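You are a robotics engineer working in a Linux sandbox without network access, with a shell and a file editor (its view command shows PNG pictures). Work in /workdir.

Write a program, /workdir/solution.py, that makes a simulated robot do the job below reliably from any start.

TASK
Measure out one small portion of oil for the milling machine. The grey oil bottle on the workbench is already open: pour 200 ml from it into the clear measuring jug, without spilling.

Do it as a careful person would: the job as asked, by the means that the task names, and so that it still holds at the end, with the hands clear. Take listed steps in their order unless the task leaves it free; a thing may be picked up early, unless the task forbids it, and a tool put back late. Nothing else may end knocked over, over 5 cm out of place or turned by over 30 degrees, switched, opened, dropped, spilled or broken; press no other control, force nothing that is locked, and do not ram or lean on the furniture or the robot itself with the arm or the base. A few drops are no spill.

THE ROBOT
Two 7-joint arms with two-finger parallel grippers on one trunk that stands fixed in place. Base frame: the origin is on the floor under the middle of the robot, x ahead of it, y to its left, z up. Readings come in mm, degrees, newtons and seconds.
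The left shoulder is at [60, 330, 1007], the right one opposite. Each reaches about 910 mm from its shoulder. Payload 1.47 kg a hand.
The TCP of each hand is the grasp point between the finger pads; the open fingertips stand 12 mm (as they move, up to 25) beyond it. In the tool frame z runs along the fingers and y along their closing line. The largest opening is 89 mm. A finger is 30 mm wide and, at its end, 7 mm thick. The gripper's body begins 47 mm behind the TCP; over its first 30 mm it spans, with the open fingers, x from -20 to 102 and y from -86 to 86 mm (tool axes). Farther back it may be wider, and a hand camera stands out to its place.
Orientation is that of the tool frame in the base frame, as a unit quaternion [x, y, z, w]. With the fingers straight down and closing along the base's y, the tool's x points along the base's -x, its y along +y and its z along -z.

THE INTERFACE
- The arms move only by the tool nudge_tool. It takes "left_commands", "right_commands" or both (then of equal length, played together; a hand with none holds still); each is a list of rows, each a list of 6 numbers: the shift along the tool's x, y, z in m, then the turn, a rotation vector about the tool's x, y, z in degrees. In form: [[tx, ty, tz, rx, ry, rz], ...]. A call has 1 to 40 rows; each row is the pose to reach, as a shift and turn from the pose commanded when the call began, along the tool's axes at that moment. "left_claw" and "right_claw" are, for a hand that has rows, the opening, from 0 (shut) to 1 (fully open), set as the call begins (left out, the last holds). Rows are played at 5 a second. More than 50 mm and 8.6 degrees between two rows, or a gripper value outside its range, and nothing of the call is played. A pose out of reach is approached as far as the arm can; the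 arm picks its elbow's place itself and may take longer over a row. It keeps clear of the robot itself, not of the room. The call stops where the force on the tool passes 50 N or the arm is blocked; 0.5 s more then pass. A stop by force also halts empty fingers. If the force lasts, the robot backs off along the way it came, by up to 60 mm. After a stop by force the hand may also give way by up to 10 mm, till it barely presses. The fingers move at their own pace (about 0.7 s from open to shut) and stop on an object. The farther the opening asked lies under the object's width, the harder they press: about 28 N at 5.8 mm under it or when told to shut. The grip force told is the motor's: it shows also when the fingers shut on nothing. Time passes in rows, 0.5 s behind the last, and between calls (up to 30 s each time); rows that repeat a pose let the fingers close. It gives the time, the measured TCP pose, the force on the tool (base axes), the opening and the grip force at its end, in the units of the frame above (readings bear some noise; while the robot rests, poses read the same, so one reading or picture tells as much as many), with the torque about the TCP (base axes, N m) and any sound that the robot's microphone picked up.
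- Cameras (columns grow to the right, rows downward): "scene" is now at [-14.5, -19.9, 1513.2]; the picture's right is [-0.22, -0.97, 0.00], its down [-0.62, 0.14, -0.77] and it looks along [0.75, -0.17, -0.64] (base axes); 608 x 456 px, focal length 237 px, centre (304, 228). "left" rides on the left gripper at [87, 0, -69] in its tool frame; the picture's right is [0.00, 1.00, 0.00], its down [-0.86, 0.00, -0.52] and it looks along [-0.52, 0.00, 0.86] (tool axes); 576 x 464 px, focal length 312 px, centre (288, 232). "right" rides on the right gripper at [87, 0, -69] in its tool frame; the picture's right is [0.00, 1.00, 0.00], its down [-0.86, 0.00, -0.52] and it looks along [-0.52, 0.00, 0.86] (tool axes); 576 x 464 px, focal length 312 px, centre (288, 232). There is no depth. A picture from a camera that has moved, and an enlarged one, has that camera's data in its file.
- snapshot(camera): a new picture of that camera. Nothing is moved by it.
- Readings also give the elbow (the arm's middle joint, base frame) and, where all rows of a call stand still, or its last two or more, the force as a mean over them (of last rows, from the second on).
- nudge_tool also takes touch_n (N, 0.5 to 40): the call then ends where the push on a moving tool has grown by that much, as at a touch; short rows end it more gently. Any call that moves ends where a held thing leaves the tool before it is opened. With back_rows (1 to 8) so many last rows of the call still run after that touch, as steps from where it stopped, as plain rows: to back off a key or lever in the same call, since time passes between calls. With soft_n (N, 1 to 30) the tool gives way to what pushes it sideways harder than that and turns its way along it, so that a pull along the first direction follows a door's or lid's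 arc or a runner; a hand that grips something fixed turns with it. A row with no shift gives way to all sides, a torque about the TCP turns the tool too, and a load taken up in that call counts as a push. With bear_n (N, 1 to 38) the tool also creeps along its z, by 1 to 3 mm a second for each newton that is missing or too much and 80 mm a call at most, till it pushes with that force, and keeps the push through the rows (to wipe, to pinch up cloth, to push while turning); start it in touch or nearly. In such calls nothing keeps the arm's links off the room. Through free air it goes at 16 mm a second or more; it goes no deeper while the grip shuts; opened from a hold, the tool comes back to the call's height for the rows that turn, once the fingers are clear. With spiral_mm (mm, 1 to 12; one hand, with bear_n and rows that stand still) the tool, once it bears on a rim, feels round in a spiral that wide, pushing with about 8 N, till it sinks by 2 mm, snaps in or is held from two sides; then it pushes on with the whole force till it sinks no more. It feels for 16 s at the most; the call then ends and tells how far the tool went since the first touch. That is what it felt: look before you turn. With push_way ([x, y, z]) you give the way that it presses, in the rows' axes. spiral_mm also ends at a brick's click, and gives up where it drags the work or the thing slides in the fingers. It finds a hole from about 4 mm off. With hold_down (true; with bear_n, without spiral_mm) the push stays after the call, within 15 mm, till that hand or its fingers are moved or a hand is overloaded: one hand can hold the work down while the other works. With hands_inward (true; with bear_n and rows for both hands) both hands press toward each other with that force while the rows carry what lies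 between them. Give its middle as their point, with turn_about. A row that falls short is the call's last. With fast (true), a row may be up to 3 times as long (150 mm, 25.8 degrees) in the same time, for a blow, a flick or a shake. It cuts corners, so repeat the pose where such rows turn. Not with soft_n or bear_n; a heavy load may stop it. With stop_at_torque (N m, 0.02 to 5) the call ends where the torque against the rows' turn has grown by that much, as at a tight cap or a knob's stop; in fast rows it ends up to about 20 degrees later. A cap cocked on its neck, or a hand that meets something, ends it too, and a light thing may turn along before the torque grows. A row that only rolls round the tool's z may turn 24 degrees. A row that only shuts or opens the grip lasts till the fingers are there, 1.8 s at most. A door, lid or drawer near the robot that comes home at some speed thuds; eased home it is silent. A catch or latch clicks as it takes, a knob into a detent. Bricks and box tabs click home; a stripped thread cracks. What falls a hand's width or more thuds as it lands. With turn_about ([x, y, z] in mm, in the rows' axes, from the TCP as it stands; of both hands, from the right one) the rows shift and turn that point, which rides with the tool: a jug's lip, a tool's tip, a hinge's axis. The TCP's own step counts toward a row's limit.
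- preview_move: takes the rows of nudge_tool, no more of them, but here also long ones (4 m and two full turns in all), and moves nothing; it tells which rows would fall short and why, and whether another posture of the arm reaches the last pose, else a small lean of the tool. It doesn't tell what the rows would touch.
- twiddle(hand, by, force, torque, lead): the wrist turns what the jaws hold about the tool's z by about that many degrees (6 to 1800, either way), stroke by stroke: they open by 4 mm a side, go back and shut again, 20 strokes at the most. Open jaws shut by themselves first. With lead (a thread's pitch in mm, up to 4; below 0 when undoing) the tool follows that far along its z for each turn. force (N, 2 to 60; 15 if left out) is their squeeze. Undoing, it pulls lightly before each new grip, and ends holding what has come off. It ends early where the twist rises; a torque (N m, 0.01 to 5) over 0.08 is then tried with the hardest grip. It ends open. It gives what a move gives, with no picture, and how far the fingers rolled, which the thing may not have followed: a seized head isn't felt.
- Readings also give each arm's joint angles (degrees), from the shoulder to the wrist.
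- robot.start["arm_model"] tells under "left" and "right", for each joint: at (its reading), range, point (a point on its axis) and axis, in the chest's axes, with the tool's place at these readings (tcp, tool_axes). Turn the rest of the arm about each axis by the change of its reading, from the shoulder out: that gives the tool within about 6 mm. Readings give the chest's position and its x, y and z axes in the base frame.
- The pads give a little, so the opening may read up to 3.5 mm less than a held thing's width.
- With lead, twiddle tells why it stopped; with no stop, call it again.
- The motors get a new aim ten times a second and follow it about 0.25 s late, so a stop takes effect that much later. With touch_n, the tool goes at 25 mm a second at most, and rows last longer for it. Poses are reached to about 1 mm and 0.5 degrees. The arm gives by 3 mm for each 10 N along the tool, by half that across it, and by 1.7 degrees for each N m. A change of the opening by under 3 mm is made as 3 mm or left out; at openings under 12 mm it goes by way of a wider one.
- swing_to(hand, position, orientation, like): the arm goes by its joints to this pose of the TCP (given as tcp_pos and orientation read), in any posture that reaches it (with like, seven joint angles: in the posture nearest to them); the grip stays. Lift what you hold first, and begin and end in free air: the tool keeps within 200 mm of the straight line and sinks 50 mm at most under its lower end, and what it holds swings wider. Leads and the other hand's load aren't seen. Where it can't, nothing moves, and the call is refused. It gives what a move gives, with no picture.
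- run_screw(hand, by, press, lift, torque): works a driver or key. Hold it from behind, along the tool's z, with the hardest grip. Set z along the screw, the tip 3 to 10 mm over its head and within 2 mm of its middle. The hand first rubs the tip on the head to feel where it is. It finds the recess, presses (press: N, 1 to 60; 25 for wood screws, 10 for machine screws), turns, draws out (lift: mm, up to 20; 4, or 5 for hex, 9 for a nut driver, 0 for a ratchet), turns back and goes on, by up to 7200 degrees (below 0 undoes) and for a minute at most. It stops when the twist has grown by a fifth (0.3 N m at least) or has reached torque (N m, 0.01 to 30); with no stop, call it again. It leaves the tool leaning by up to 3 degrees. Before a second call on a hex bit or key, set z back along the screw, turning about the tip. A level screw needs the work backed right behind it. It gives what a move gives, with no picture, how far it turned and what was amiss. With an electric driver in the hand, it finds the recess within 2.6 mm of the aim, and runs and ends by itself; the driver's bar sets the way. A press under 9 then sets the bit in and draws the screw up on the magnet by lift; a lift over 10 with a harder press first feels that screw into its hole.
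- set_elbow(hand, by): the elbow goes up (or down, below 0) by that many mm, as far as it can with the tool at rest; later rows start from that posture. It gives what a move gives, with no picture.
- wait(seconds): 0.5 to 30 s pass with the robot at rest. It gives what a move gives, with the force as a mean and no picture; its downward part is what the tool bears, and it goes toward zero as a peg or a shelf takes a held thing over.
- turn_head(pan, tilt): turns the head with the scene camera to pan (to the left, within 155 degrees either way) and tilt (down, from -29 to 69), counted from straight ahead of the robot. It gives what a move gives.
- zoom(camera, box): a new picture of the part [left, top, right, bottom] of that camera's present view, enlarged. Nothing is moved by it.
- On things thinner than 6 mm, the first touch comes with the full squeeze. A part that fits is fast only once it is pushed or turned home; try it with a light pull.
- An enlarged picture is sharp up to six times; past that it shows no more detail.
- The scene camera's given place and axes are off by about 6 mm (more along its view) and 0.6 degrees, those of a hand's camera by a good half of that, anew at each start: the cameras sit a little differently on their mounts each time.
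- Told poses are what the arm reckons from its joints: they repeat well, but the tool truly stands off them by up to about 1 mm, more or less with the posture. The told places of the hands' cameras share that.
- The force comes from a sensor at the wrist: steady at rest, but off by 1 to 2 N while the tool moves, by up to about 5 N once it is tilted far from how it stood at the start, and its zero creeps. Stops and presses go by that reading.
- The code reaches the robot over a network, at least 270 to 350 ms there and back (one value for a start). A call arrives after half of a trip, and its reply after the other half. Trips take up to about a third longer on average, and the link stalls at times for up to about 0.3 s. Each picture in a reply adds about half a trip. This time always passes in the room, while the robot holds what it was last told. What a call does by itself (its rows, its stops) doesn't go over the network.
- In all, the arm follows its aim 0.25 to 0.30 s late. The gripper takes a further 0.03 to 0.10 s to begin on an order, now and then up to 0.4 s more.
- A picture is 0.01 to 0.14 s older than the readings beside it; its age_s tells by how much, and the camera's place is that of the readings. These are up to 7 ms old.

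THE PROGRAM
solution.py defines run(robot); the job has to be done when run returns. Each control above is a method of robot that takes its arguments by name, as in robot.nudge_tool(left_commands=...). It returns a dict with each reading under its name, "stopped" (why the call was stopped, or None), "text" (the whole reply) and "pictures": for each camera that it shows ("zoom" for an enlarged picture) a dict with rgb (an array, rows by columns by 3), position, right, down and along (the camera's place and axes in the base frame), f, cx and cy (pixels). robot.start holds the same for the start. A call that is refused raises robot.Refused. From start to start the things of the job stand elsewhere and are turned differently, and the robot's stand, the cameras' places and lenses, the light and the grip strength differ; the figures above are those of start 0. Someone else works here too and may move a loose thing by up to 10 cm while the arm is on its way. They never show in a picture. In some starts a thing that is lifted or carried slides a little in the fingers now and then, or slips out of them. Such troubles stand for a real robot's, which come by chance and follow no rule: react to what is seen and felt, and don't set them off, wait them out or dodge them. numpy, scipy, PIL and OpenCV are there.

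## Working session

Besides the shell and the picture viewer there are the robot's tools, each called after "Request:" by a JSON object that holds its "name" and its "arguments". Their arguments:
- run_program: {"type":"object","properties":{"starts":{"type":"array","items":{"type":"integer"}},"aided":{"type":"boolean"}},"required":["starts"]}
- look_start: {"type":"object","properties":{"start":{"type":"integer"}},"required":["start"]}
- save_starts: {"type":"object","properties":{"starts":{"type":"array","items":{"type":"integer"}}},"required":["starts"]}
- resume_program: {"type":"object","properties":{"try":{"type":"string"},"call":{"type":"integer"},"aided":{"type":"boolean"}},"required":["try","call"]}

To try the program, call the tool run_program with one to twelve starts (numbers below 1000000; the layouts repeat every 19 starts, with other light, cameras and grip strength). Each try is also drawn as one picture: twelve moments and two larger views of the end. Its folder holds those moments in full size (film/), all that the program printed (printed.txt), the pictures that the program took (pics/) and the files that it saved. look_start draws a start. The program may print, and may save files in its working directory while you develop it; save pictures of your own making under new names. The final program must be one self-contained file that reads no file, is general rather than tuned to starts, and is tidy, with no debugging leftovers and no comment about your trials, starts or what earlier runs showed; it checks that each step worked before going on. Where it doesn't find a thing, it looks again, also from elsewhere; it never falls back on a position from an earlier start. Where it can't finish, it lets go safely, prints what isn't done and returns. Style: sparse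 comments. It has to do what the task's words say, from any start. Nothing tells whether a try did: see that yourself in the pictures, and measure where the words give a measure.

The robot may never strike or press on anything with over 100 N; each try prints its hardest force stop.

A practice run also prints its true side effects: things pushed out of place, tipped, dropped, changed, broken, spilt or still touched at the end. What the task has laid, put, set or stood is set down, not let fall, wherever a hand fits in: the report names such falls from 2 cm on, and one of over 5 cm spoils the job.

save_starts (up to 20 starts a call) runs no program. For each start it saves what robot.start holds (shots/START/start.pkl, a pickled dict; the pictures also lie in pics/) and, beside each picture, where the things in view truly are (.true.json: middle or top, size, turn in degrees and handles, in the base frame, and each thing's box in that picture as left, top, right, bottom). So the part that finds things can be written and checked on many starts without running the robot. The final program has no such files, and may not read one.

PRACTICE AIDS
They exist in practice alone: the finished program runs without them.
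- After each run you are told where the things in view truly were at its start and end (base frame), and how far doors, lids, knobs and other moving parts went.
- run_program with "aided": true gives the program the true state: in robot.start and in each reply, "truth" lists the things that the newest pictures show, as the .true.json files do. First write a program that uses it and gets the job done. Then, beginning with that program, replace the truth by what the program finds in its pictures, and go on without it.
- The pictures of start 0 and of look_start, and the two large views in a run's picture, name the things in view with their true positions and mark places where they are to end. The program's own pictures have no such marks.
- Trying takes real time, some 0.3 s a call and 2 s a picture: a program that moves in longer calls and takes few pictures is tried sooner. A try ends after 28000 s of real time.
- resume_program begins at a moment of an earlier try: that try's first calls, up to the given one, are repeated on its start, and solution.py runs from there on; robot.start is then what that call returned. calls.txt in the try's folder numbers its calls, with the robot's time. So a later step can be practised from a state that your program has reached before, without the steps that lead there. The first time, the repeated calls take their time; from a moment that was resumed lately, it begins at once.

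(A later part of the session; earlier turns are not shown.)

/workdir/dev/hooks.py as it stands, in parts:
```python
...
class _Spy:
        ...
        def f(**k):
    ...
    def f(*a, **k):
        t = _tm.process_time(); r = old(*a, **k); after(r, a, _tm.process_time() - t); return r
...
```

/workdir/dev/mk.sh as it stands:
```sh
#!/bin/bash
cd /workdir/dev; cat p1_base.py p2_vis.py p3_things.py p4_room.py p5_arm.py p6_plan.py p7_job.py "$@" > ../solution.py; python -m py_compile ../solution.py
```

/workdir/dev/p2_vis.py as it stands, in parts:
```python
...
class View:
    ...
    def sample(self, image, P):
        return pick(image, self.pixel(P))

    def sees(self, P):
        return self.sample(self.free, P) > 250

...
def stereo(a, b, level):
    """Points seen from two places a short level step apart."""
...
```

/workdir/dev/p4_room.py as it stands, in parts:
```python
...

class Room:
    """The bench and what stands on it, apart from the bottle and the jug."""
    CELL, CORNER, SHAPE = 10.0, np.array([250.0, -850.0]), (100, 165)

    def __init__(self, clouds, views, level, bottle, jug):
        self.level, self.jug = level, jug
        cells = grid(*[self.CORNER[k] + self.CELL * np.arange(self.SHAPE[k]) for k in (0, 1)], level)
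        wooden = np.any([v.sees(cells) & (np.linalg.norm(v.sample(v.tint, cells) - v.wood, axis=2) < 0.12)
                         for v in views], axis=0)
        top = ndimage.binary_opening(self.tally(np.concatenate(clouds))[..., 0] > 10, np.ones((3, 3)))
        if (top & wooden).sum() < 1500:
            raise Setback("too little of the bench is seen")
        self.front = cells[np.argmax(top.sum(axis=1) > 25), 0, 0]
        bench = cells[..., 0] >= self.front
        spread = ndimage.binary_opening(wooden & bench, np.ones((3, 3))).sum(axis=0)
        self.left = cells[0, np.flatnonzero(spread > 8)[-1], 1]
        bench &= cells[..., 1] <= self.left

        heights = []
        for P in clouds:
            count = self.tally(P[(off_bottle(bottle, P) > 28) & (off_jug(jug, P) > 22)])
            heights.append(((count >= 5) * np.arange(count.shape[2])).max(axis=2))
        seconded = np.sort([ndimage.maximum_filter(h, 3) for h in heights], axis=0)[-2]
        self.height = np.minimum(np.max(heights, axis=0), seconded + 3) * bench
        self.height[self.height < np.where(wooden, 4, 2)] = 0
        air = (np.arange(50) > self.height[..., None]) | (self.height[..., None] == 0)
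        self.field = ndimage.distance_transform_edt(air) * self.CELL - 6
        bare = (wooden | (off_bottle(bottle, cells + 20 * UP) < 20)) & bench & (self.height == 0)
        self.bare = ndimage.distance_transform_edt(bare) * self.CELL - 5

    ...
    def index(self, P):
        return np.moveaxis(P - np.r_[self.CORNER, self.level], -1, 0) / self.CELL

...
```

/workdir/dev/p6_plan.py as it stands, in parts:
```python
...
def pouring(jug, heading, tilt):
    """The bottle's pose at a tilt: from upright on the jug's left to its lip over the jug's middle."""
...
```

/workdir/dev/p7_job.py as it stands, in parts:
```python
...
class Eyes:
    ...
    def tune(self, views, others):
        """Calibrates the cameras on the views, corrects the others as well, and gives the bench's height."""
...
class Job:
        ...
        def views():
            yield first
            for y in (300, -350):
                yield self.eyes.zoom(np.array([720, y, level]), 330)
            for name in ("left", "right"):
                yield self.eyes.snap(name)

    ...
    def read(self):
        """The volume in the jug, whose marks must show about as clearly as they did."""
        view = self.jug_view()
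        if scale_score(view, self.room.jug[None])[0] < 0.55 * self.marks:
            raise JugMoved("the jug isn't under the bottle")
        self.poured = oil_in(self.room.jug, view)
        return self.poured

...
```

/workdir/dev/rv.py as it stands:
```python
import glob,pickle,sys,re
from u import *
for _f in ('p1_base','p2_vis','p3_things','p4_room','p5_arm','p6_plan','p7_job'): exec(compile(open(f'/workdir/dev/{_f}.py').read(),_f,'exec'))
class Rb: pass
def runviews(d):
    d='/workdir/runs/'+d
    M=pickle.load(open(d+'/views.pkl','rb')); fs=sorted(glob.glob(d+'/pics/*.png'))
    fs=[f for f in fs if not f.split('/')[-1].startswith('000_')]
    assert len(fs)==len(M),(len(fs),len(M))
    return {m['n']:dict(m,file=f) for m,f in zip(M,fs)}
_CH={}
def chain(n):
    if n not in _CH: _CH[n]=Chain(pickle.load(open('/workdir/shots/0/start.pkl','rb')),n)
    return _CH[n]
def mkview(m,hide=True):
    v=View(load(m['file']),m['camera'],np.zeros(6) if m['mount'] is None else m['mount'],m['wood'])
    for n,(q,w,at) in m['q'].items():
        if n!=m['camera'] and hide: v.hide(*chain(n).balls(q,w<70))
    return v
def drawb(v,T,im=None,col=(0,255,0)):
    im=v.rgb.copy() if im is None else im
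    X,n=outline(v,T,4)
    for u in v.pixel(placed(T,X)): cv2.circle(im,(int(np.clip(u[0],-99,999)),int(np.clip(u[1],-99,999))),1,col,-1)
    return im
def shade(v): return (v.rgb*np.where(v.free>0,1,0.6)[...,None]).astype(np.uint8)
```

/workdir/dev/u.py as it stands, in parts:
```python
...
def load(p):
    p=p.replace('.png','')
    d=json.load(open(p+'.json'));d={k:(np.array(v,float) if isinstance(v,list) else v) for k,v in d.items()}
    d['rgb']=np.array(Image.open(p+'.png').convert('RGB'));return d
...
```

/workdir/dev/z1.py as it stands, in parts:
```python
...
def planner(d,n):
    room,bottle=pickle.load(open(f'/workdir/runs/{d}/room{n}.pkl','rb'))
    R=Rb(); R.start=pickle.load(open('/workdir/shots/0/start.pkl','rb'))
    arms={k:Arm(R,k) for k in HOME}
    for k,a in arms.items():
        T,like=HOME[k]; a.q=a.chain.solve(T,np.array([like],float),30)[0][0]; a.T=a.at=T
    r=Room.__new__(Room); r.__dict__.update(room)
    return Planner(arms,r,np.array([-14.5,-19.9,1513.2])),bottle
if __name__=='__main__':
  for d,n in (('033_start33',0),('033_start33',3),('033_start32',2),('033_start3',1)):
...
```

View /tmp/z2.png

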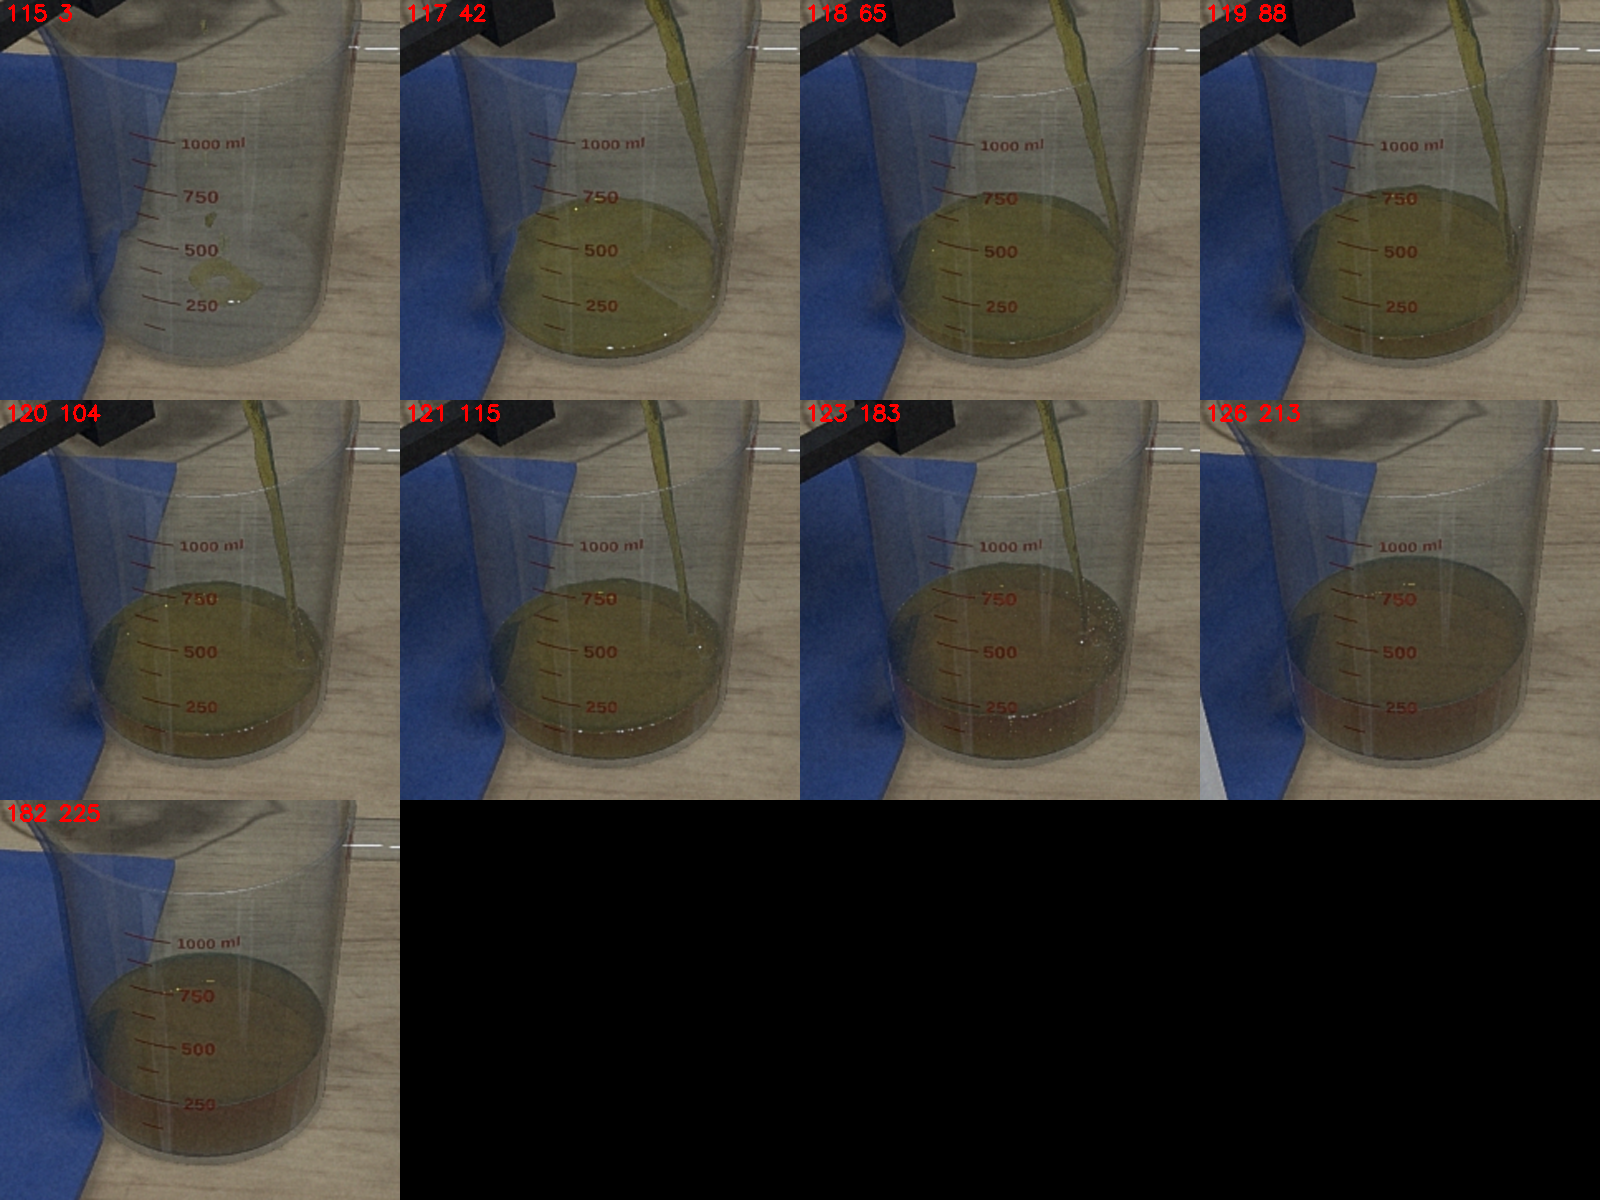

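```bash
cd /workdir/runs; sed -n 100,130p 033_start31/calls.txt | cut -c1-110; grep fit_jug 033_start31/log.txt; for s in 20 27 28 29 30 32 34 35 3 11; do echo "== $s"; grep -E "^(dose|  left)" 033_start$s/log.txt | awk '/^dose/{printf "\n%s %s c%s v%s l%s", $2,$3,$4,$5,$6} /left/{printf " left %s",$2}' | awk '$3!="cNone" || $4!="v0.0"' | tr '\n' '|' | cut -c1-700; echo; done
```

```text
100 144.0 s snapshot
101 145.2 s zoom
102 148.7 s nudge_tool
103 149.0 s zoom
104 150.4 s nudge_tool
105 150.7 s zoom
106 151.9 s nudge_tool
107 152.2 s zoom
108 153.5 s nudge_tool
109 153.8 s zoom
110 154.9 s nudge_tool
111 155.2 s zoom
112 156.5 s nudge_tool
113 156.9 s zoom
114 158.9 s nudge_tool
115 159.3 s zoom
116 160.9 s nudge_tool
117 161.2 s zoom
118 161.7 s zoom
119 162.2 s zoom
120 162.7 s zoom
121 163.2 s zoom
122 165.2 s nudge_tool
123 165.5 s zoom
124 167.3 s nudge_tool
125 171.1 s wait
126 171.4 s zoom
127 173.7 s nudge_tool
128 174.0 s zoom
129 174.4 s snapshot
130 178.6 s nudge_tool
 fit_jug 19 [698.6 121.5 883.2 y0.4 t2.0] 0.87
 fit_jug 41 [701.4 118.2 881.8 y-0.9 t1.0] 0.64
 fit_jug 65 [697.0 121.8 884.5 y0.7 t2.2] 0.88
 fit_jug 84 [697.8 122.2 884.1 y0.9 t2.2] 0.76
 fit_jug 88 [694.2 123.7 882.1 y3.4 t3.1] 0.09
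 fit_jug 89 [703.3 -34.5 883.1 y-56.7 t1.6] 0.29
 fit_jug 93 [697.2 122.0 884.7 y0.9 t2.1] 0.88
 fit_jug 97 [697.9 121.3 883.6 y0.4 t1.9] 0.88
 fit_jug 101 [697.2 121.9 884.6 y0.8 t2.2] 0.88
 fit_jug 136 [698.2 121.5 882.3 y0.5 t1.5] 0.83
 fit_jug 140 [697.1 115.3 884.0 y-2.4 t0.7] 0.28
 fit_jug 141 [798.3 133.5 879.9 y4.2 t4.6] 0.21
 fit_jug 145 [698.5 121.6 882.9 y0.8 t1.3] 0.77
 fit_jug 174 [700.4 124.4 883.7 y2.4 t2.3] 0.75
== 20
|100.2 82.68 cNone v3.33 l0.5|102.3 89.18 c513.33 v50.38 l0.55 left 4.2|102.3 89.18 c513.33 v90.2 l0.55 left 3.42|102.3 89.18 c513.33 v118.07 l0.55 left 2.76|102.3 89.18 c513.33 v140.41 l0.55 left 2.17|102.3 89.18 c513.33 v158.1 l0.55 left 1.64|111.0 65.18 c513.33 v200.81 l0.55|

== 27
|139.3 78.57 cNone v4.06 l0.5|141.4 85.15 c696.25 v52.83 l0.56 left 4.17|141.4 85.15 c696.25 v89.83 l0.56 left 3.52|141.4 85.15 c696.25 v122.86 l0.56 left 2.59|141.4 85.15 c696.25 v139.63 l0.56 left 2.19|141.4 85.15 c696.25 v159.29 l0.56 left 1.64|150.9 61.15 c696.25 v201.05 l0.56|

== 28
|96.5 81.36 cNone v0.21 l0.5|98.2 82.02 cNone v6.56 l0.5|100.4 88.22 c556.25 v64.8 l0.53 left 4.02|100.4 88.22 c556.25 v90.58 l0.53 left 3.76|100.4 88.22 c556.25 v116.82 l0.53 left 3.14|100.4 88.22 c556.25 v136.38 l0.53 left 2.58|100.4 88.22 c556.25 v147.99 l0.53 left 2.26|100.4 88.22 c556.25 v166.55 l0.53 left 1.63|109.4 64.22 c556.25 v199.66 l0.53|

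== 29
|88.7 79.37 cNone v4.38 l0.5|90.8 85.78 c667.5 v50.27 l0.47 left 4.21|90.8 85.78 c667.5 v87.46 l0.47 left 3.44|90.8 85.78 c667.5 v106.76 l0.47 left 3.13|90.8 85.78 c667.5 v123.82 l0.47 left 2.86|90.8 85.78 c667.5 v136.55 l0.47 left 2.62|90.8 85.78 c667.5 v153.5 l0.47 left 2.12|90.8 85.78 c667.5 v166.07 l0.47 left 1.69|99.9 61.78 c667.5 v199.41 l0.47|

== 30
|141.2 80.03 cNone v9.17 l0.5|143.3 85.99 c656.67 v62.42 l0.46 left 4.07|143.3 85.99 c656.67 v97.53 l0.46 left 3.24|143.3 85.99 c656.67 v117.28 l0.46 left 2.79|143.3 85.99 c656.67 v135.57 l0.46 left 2.35|143.3 85.99 c656.67 v148.36 l0.46 left 2.03|143.3 85.99 c656.67 v167.33 l0.46 left 1.44|151.8 61.99 c656.67 v198.6 l0.46|

== 32
|678.4 82.02 cNone v1.77 l0.5|680.1 82.68 cNone v12.71 l0.5|682.1 88.29 c550.83 v64.83 l0.52 left 4.07|682.1 88.29 c550.83 v88.26 l0.52 left 3.91|682.1 88.29 c550.83 v108.94 l0.52 left 3.68|682.1 88.29 c550.83 v128.8 l0.52 left 3.13|682.1 88.29 c550.83 v147.36 l0.52 left 2.45|682.1 88.29 c550.83 v163.19 l0.52 left 1.8|691.3 64.29 c550.83 v198.08 l0.52|

== 34
|98.3 82.68 cNone v0.62 l0.5|99.9 83.34 cNone v5.73 l0.5|102.0 89.62 c492.92 v66.68 l0.5 left 3.98|102.0 89.62 c492.92 v95.22 l0.5 left 3.49|102.0 89.62 c492.92 v120.52 l0.5 left 2.84|102.0 89.62 c492.92 v140.6 l0.5 left 2.25|102.0 89.62 c492.92 v160.01 l0.5 left 1.62|110.6 65.62 c492.92 v199.03 l0.5|

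== 35
|410.4 81.36 cNone v1.67 l0.5|412.0 82.02 cNone v8.02 l0.5|414.1 88.08 c562.08 v60.84 l0.48 left 4.09|414.1 88.08 c562.08 v85.56 l0.48 left 3.82|414.1 88.08 c562.08 v104.07 l0.48 left 3.7|414.1 88.08 c562.08 v124.18 l0.48 left 3.19|414.1 88.08 c562.08 v134.27 l0.48 left 2.99|414.1 88.08 c562.08 v148.34 l0.48 left 2.56|414.1 88.08 c562.08 v163.15 l0.48 left 1.96|414.1 88.08 c562.08 v172.5 l0.48 left 1.44|423.6 64.08 c562.08 v198.19 l0.48|

== 3
|431.5 82.02 cNone v10.42 l0.5|433.6 87.85 c571.67 v54.59 l0.59 left 4.2|433.6 87.85 c571.67 v85.66 l0.59 left 3.89|433.6 87.85 c571.67 v105.08 l0.59 left 3.92|433.6 87.85 c571.67 v127.52 l0.59 left 3.33|433.6 87.85 c571.67 v144.91 l0.59 left 2.71|433.6 87.85 c571.67 v162.21 l0.59 left 2.0|443.0 63.85 c571.67 v198.83 l0.59|

== 11
|203.4 83.34 cNone v3.23 l0.5|205.5 89.86 c482.92 v60.04 l0.46 left 4.06|205.5 89.86 c482.92 v90.6 l0.46 left 3.49|205.5 89.86 c482.92 v108.94 l0.46 left 3.23|205.5 89.86 c482.92 v130.99 l0.46 left 2.64|205.5 89.86 c482.92 v149.85 l0.46 left 2.01|205.5 89.86 c482.92 v161.09 l0.46 left 1.59|214.1 65.86 c482.92 v200.04 l0.46|
```

```bash
cd /workdir/dev; cat > z3.py <<'E'
from rv import *
for s in (20,27,28,29,30,31,32,34,35,3,11):
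    d=f'033_start{s}'
    M=pickle.load(open(f'/workdir/runs/{d}/views.pkl','rb'))
    T={int(l.split()[0]):float(l.split()[1]) for l in open(f'/workdir/runs/{d}/calls.txt') if l[0].isdigit()}
    out=[];last=None
    for m in M:
        if m['held'] is not None and m['tilt']>76 and m['tilt']!=last:
            B=m['q']['left'][2]@m['held']; last=m['tilt']
            out.append('%.1f%+.2f(%.1fs)'%(m['tilt'],np.degrees(np.arccos(B[2,2]))-m['tilt'],T[m['n']-1]-T[m['n']-2]))
            slip=m['slip']
    print(s,slip,' '.join(out[-6:]))
E
python z3.py
```

```text
20 [ 4. -1.  0.] 80.0+0.09(1.4s) 80.7+0.07(1.3s) 81.4+0.33(1.4s) 82.0-0.28(1.3s) 82.7-0.07(1.4s) 89.2+0.18(1.8s)
27 [0. 1. 1.] 76.6+0.13(1.3s) 77.6-0.03(1.3s) 78.6-0.22(1.4s) 85.2+0.25(1.8s)
28 [-2. -1.  0.] 79.4-0.00(1.3s) 80.0-0.10(1.3s) 80.7+0.05(1.3s) 81.4-0.08(1.3s) 82.0+0.18(1.3s) 88.2+0.04(1.9s)
29 [-1.  1.  1.] 76.6-0.32(1.3s) 77.6+0.04(1.2s) 78.6-0.11(1.3s) 79.4-0.02(1.2s) 85.8+0.13(1.8s)
30 [-1. -1.  0.] 76.6-0.22(1.3s) 77.6-0.19(1.2s) 78.6-0.23(1.2s) 79.4-0.00(1.3s) 80.0-0.01(1.2s) 86.0+0.17(1.8s)
31 [1. 1. 0.] 76.6+0.05(1.3s) 77.6-0.01(1.1s) 78.6-0.03(1.3s) 79.4+0.22(2.0s) 85.9-0.24(1.6s) 86.8+0.09(2.0s)
32 [1. 2. 0.] 80.0+0.06(1.3s) 80.7-0.05(1.4s) 81.4-0.17(1.3s) 82.0-0.07(1.3s) 82.7-0.15(1.3s) 88.3+0.08(1.7s)
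34 [ 3. -1. -1.] 80.7-0.17(1.2s) 81.4-0.08(1.3s) 82.0-0.09(1.2s) 82.7-0.25(1.2s) 83.3-0.06(1.2s) 89.6-0.01(1.7s)
35 [-1.  2.  0.] 79.4-0.12(1.3s) 80.0-0.06(1.2s) 80.7+0.24(1.2s) 81.4-0.18(1.2s) 82.0+0.05(1.3s) 88.1-0.16(1.8s)
3 [0. 1. 1.] 79.4-0.07(1.4s) 80.0-0.05(1.3s) 80.7-0.13(1.2s) 81.4-0.10(1.3s) 82.0+0.15(1.3s) 87.8+0.09(1.8s)
11 [ 9.  3. -6.] 80.7+0.10(1.2s) 81.4-0.09(1.2s) 82.0-0.22(1.2s) 82.7-0.19(1.2s) 83.3-0.14(1.2s) 89.9-0.19(1.8s)
```

```bash
cd /workdir/dev; cat > z4.py <<'E'
from z1 import *
import os
ims=[]
for s in (33,32,3,31,35,20,27,28,29,30,34,11):
    p,b=planner(f'033_start{s}',0); r=p.room
    j=r.jug[:3,3]
    i=np.round(r.index(j)).astype(int)
    H=r.height[i[0]-22:i[0]+22,i[1]-15:i[1]+40][::-1,::-1]
    im=cv2.applyColorMap(np.clip(H*32,0,255).astype(np.uint8),cv2.COLORMAP_JET)[...,::-1]
    im=cv2.resize(np.ascontiguousarray(im),None,fx=7,fy=7,interpolation=cv2.INTER_NEAREST)
    for h in (-40,-25,-10,10):
        q=pouring(r.jug,h,0)[:3,3]-j
        cv2.circle(im,(int((39.5-q[1]/10)*7),int((21.5-q[0]/10)*7)),3,(255,255,255),-1)
    cv2.circle(im,(int(39.5*7),int(21.5*7)),38,(255,255,255),1)
    cv2.putText(im,str(s),(5,20),0,0.7,(255,255,255),2)
    ims.append(im)
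from PIL import Image
Image.fromarray(np.vstack([np.hstack(ims[i:i+4]) for i in (0,4,8)])).save('/tmp/z4.png')
E
python z4.py; cat /workdir/shots/0/pics/*scene*.true.json | python -c "
import json,sys
d=json.load(sys.stdin)
for t in (d if isinstance(d,list) else d.get('things',d)): print(str(t)[:200])"
```

```text
{'name': 'way oil bottle', 'centre': [645.0, -163.0, 991.0], 'size': [117.0, 58.0, 223.0], 'yaw': -64.0, 'tilt': 0, 'foot_top_z': [880.0, 1103.0], 'box': [285, 200, 317, 254]}
{'name': 'measuring jug', 'centre': [798.0, 54.0, 954.0], 'size': [173.0, 120.0, 145.0], 'yaw': -91.0, 'tilt': 2, 'foot_top_z': [878.0, 1030.0], 'handles': [[798.0, -26.0, 958.0]], 'box': [217, 191, 2
```

View /tmp/z4.png

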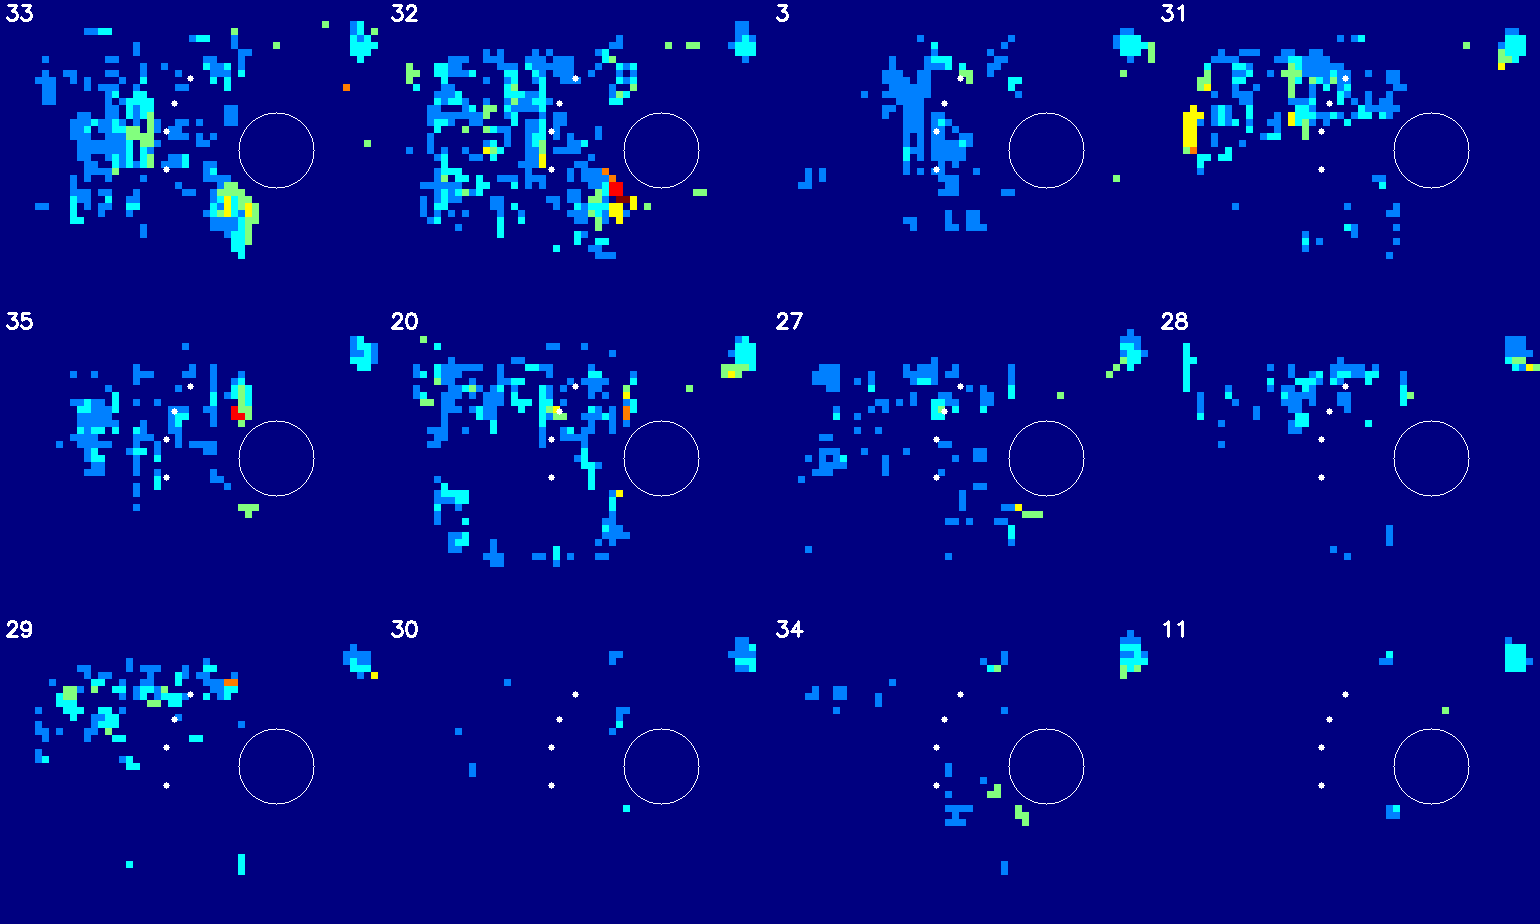

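View /workdir/runs/033_start32/film.png

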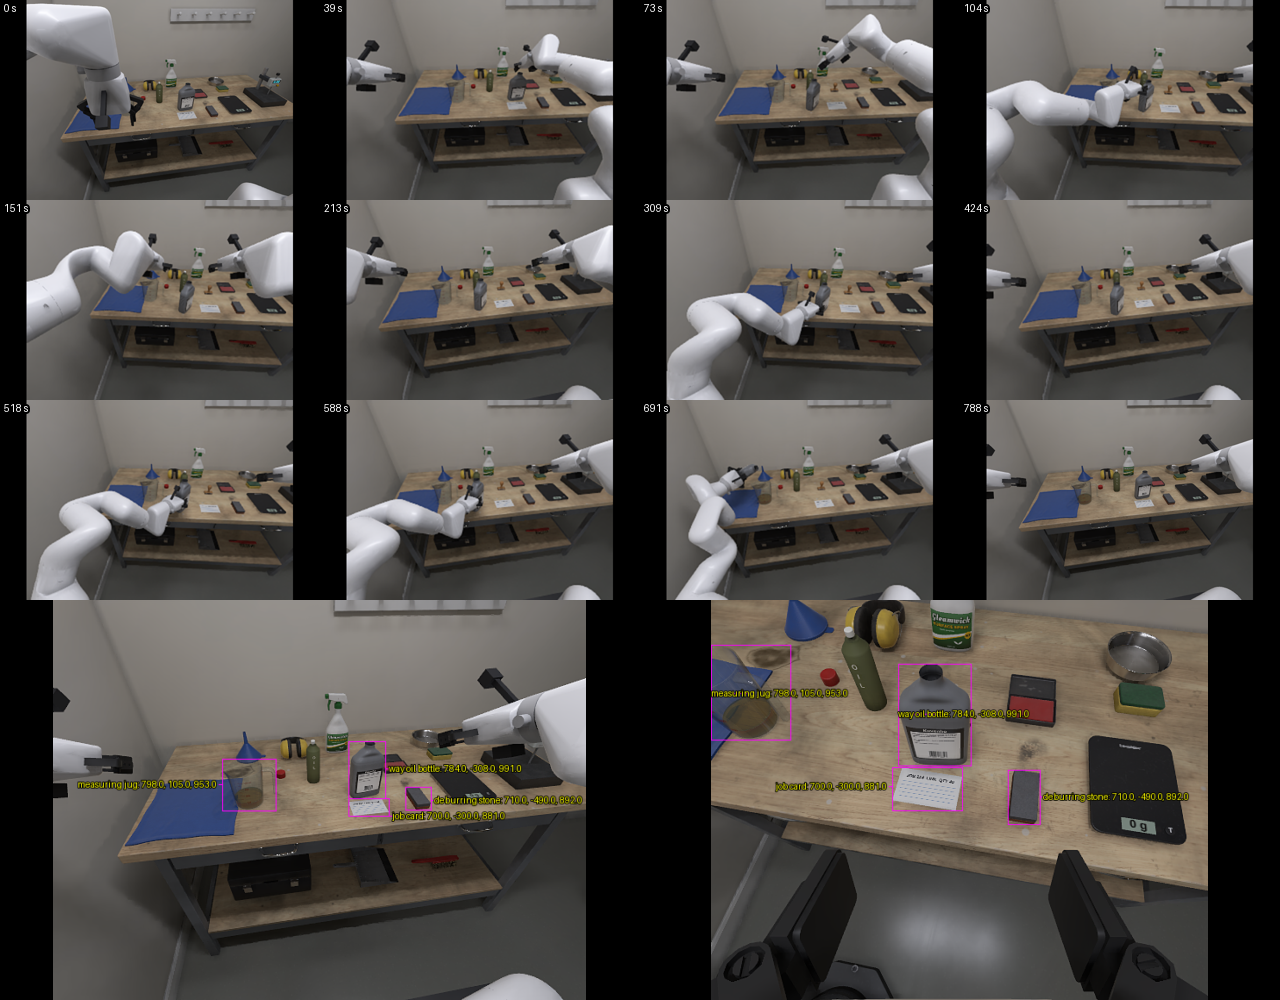

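```bash
cd /workdir/dev; cat > z5.py <<'E'
from rv import *
from PIL import Image
rows=[]
for s in (33,32,20):
    V=runviews(f'033_start{s}'); ks=sorted(V)
    ims=[cv2.resize(mkview(V[k]).rgb,(480,387)) for k in (ks[0],ks[4],ks[5],ks[9])]
    rows.append(np.hstack(ims))
Image.fromarray(np.vstack(rows)).save('/tmp/z5.png')
E
python z5.py
```

```text
(no output)
```

View /tmp/z5.png

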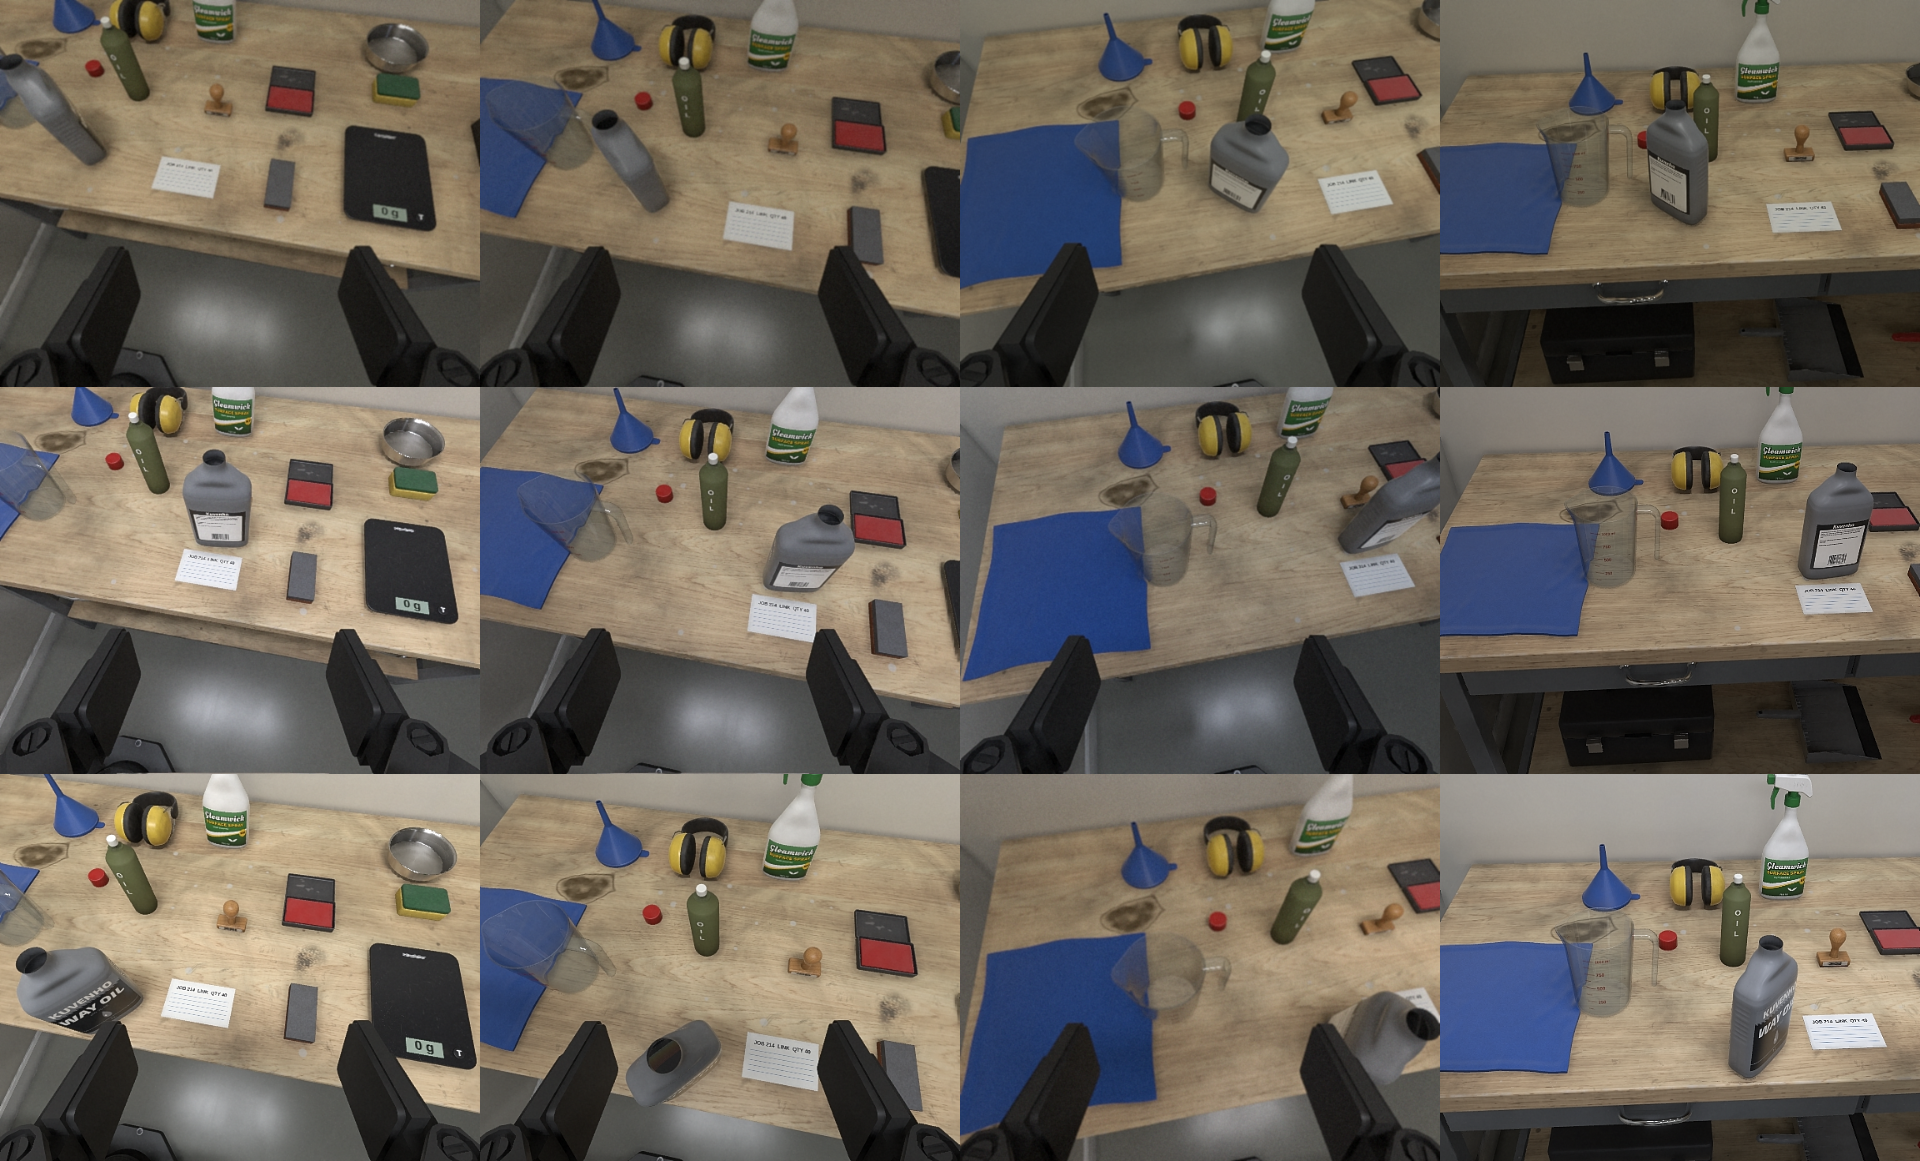

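```bash
cd /workdir/dev; cp p4_room.py old/p4_room_033.py; cp p6_plan.py old/p6_plan_033.py; cp p7_job.py old/p7_job_033.py
python - <<'E'
s=open('p4_room.py').read()
s=s.replace('''class Room:
    """The bench''','''def cloth_on(cells, views):
    """The cells under and right beside a large blue patch."""
    votes = sum(v.sees(cells) * np.sign(v.wood[0] - 0.7 - v.sample(v.tint, cells)[..., 0]) for v in views)
    patches = ndimage.label(votes > 0)[0]
    large = np.bincount(patches.ravel())[patches] > 400
    return ndimage.binary_dilation((votes > 0) & large, np.ones((7, 7)))


class Room:
    """The bench''')
s=s.replace('''        self.height[self.height < np.where(wooden, 4, 2)] = 0
''','''        # A plain cloth lies flat, whatever false depths it gives.
        self.height[(self.height < np.where(wooden, 4, 2)) | cloth_on(cells, views)] = 0
''')
open('p4_room.py','w').write(s)
E
cat > z6.py <<'E'
from rv import *
import os,sys
def surveys(d):
    V=runviews(d); ks=sorted(V); n=0
    for i in range(len(ks)-10):
        if [V[k]['camera'] for k in ks[i:i+10]]==['right','left']*4+['scene']*2 and os.path.exists(f'/workdir/runs/{d}/room{n}.pkl'):
            yield n,[V[k] for k in ks[i:i+10]],V[ks[i+10]]; n+=1
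def reroom(d,n,ms,nxt):
    room,bottle=pickle.load(open(f'/workdir/runs/{d}/room{n}.pkl','rb'))
    vs=[mkview(m) for m in ms]
    hands=[vs[0:2],vs[2:4],vs[4:6],vs[6:8]]; head,middle=vs[8:10]
    views=[middle,*hands[0],*hands[2]]
    e=Eyes(None,{}); level=e.tune(views,[head,*hands[1],*hands[3]])
    clouds=[stereo(a,b,level) for f,s in ((0,1),(3,2)) for a,b in zip(hands[f],hands[s])]
    return Room(clouds,views+[head],level,bottle,room['jug']),bottle
if __name__=='__main__':
    out={}
    for s in (33,32,3,31,35,20,27,28,29,30,34,11):
        d=f'033_start{s}'
        for n,ms,nxt in surveys(d):
            if n>2: break
            r,b=reroom(d,n,ms,nxt); out[s,n]=(r.__dict__,b)
    pickle.dump(out,open('rooms2.pkl','wb')); print(list(out))
    ims=[]
    for (s,n),(rd,b) in out.items():
        r=Room.__new__(Room); r.__dict__.update(rd)
        H=r.height[25:,20:][::-1,::-1]
        im=cv2.applyColorMap(np.clip(H*24,0,255).astype(np.uint8),cv2.COLORMAP_JET)[...,::-1]
        im=cv2.resize(np.ascontiguousarray(im),None,fx=3,fy=3,interpolation=cv2.INTER_NEAREST)
        j=r.index(r.jug[:3,3]); cv2.circle(im,(int((164.5-j[1])*3),int((99.5-j[0])*3)),16,(255,255,255),1)
        cv2.putText(im,f'{s} {n}',(5,215),0,0.6,(255,255,255),2); ims.append(np.pad(im,((2,2),(2,2),(0,0))))
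    ims+= [ims[0]*0]*(-len(ims)%4)
    from PIL import Image
    Image.fromarray(np.vstack([np.hstack(ims[i:i+4]) for i in range(0,len(ims),4)])).save('/tmp/z4.png')
E
time python z6.py
```

```text
[(33, 0), (33, 1), (33, 2), (32, 0), (32, 1), (32, 2), (3, 0), (3, 1), (3, 2), (31, 0), (31, 1), (35, 0), (35, 1), (35, 2), (20, 0), (27, 0), (28, 0), (29, 0), (30, 0), (30, 1), (34, 0), (11, 0), (11, 1), (11, 2)]
real	0m42.902s
user	0m59.191s
sys	0m1.835s
```

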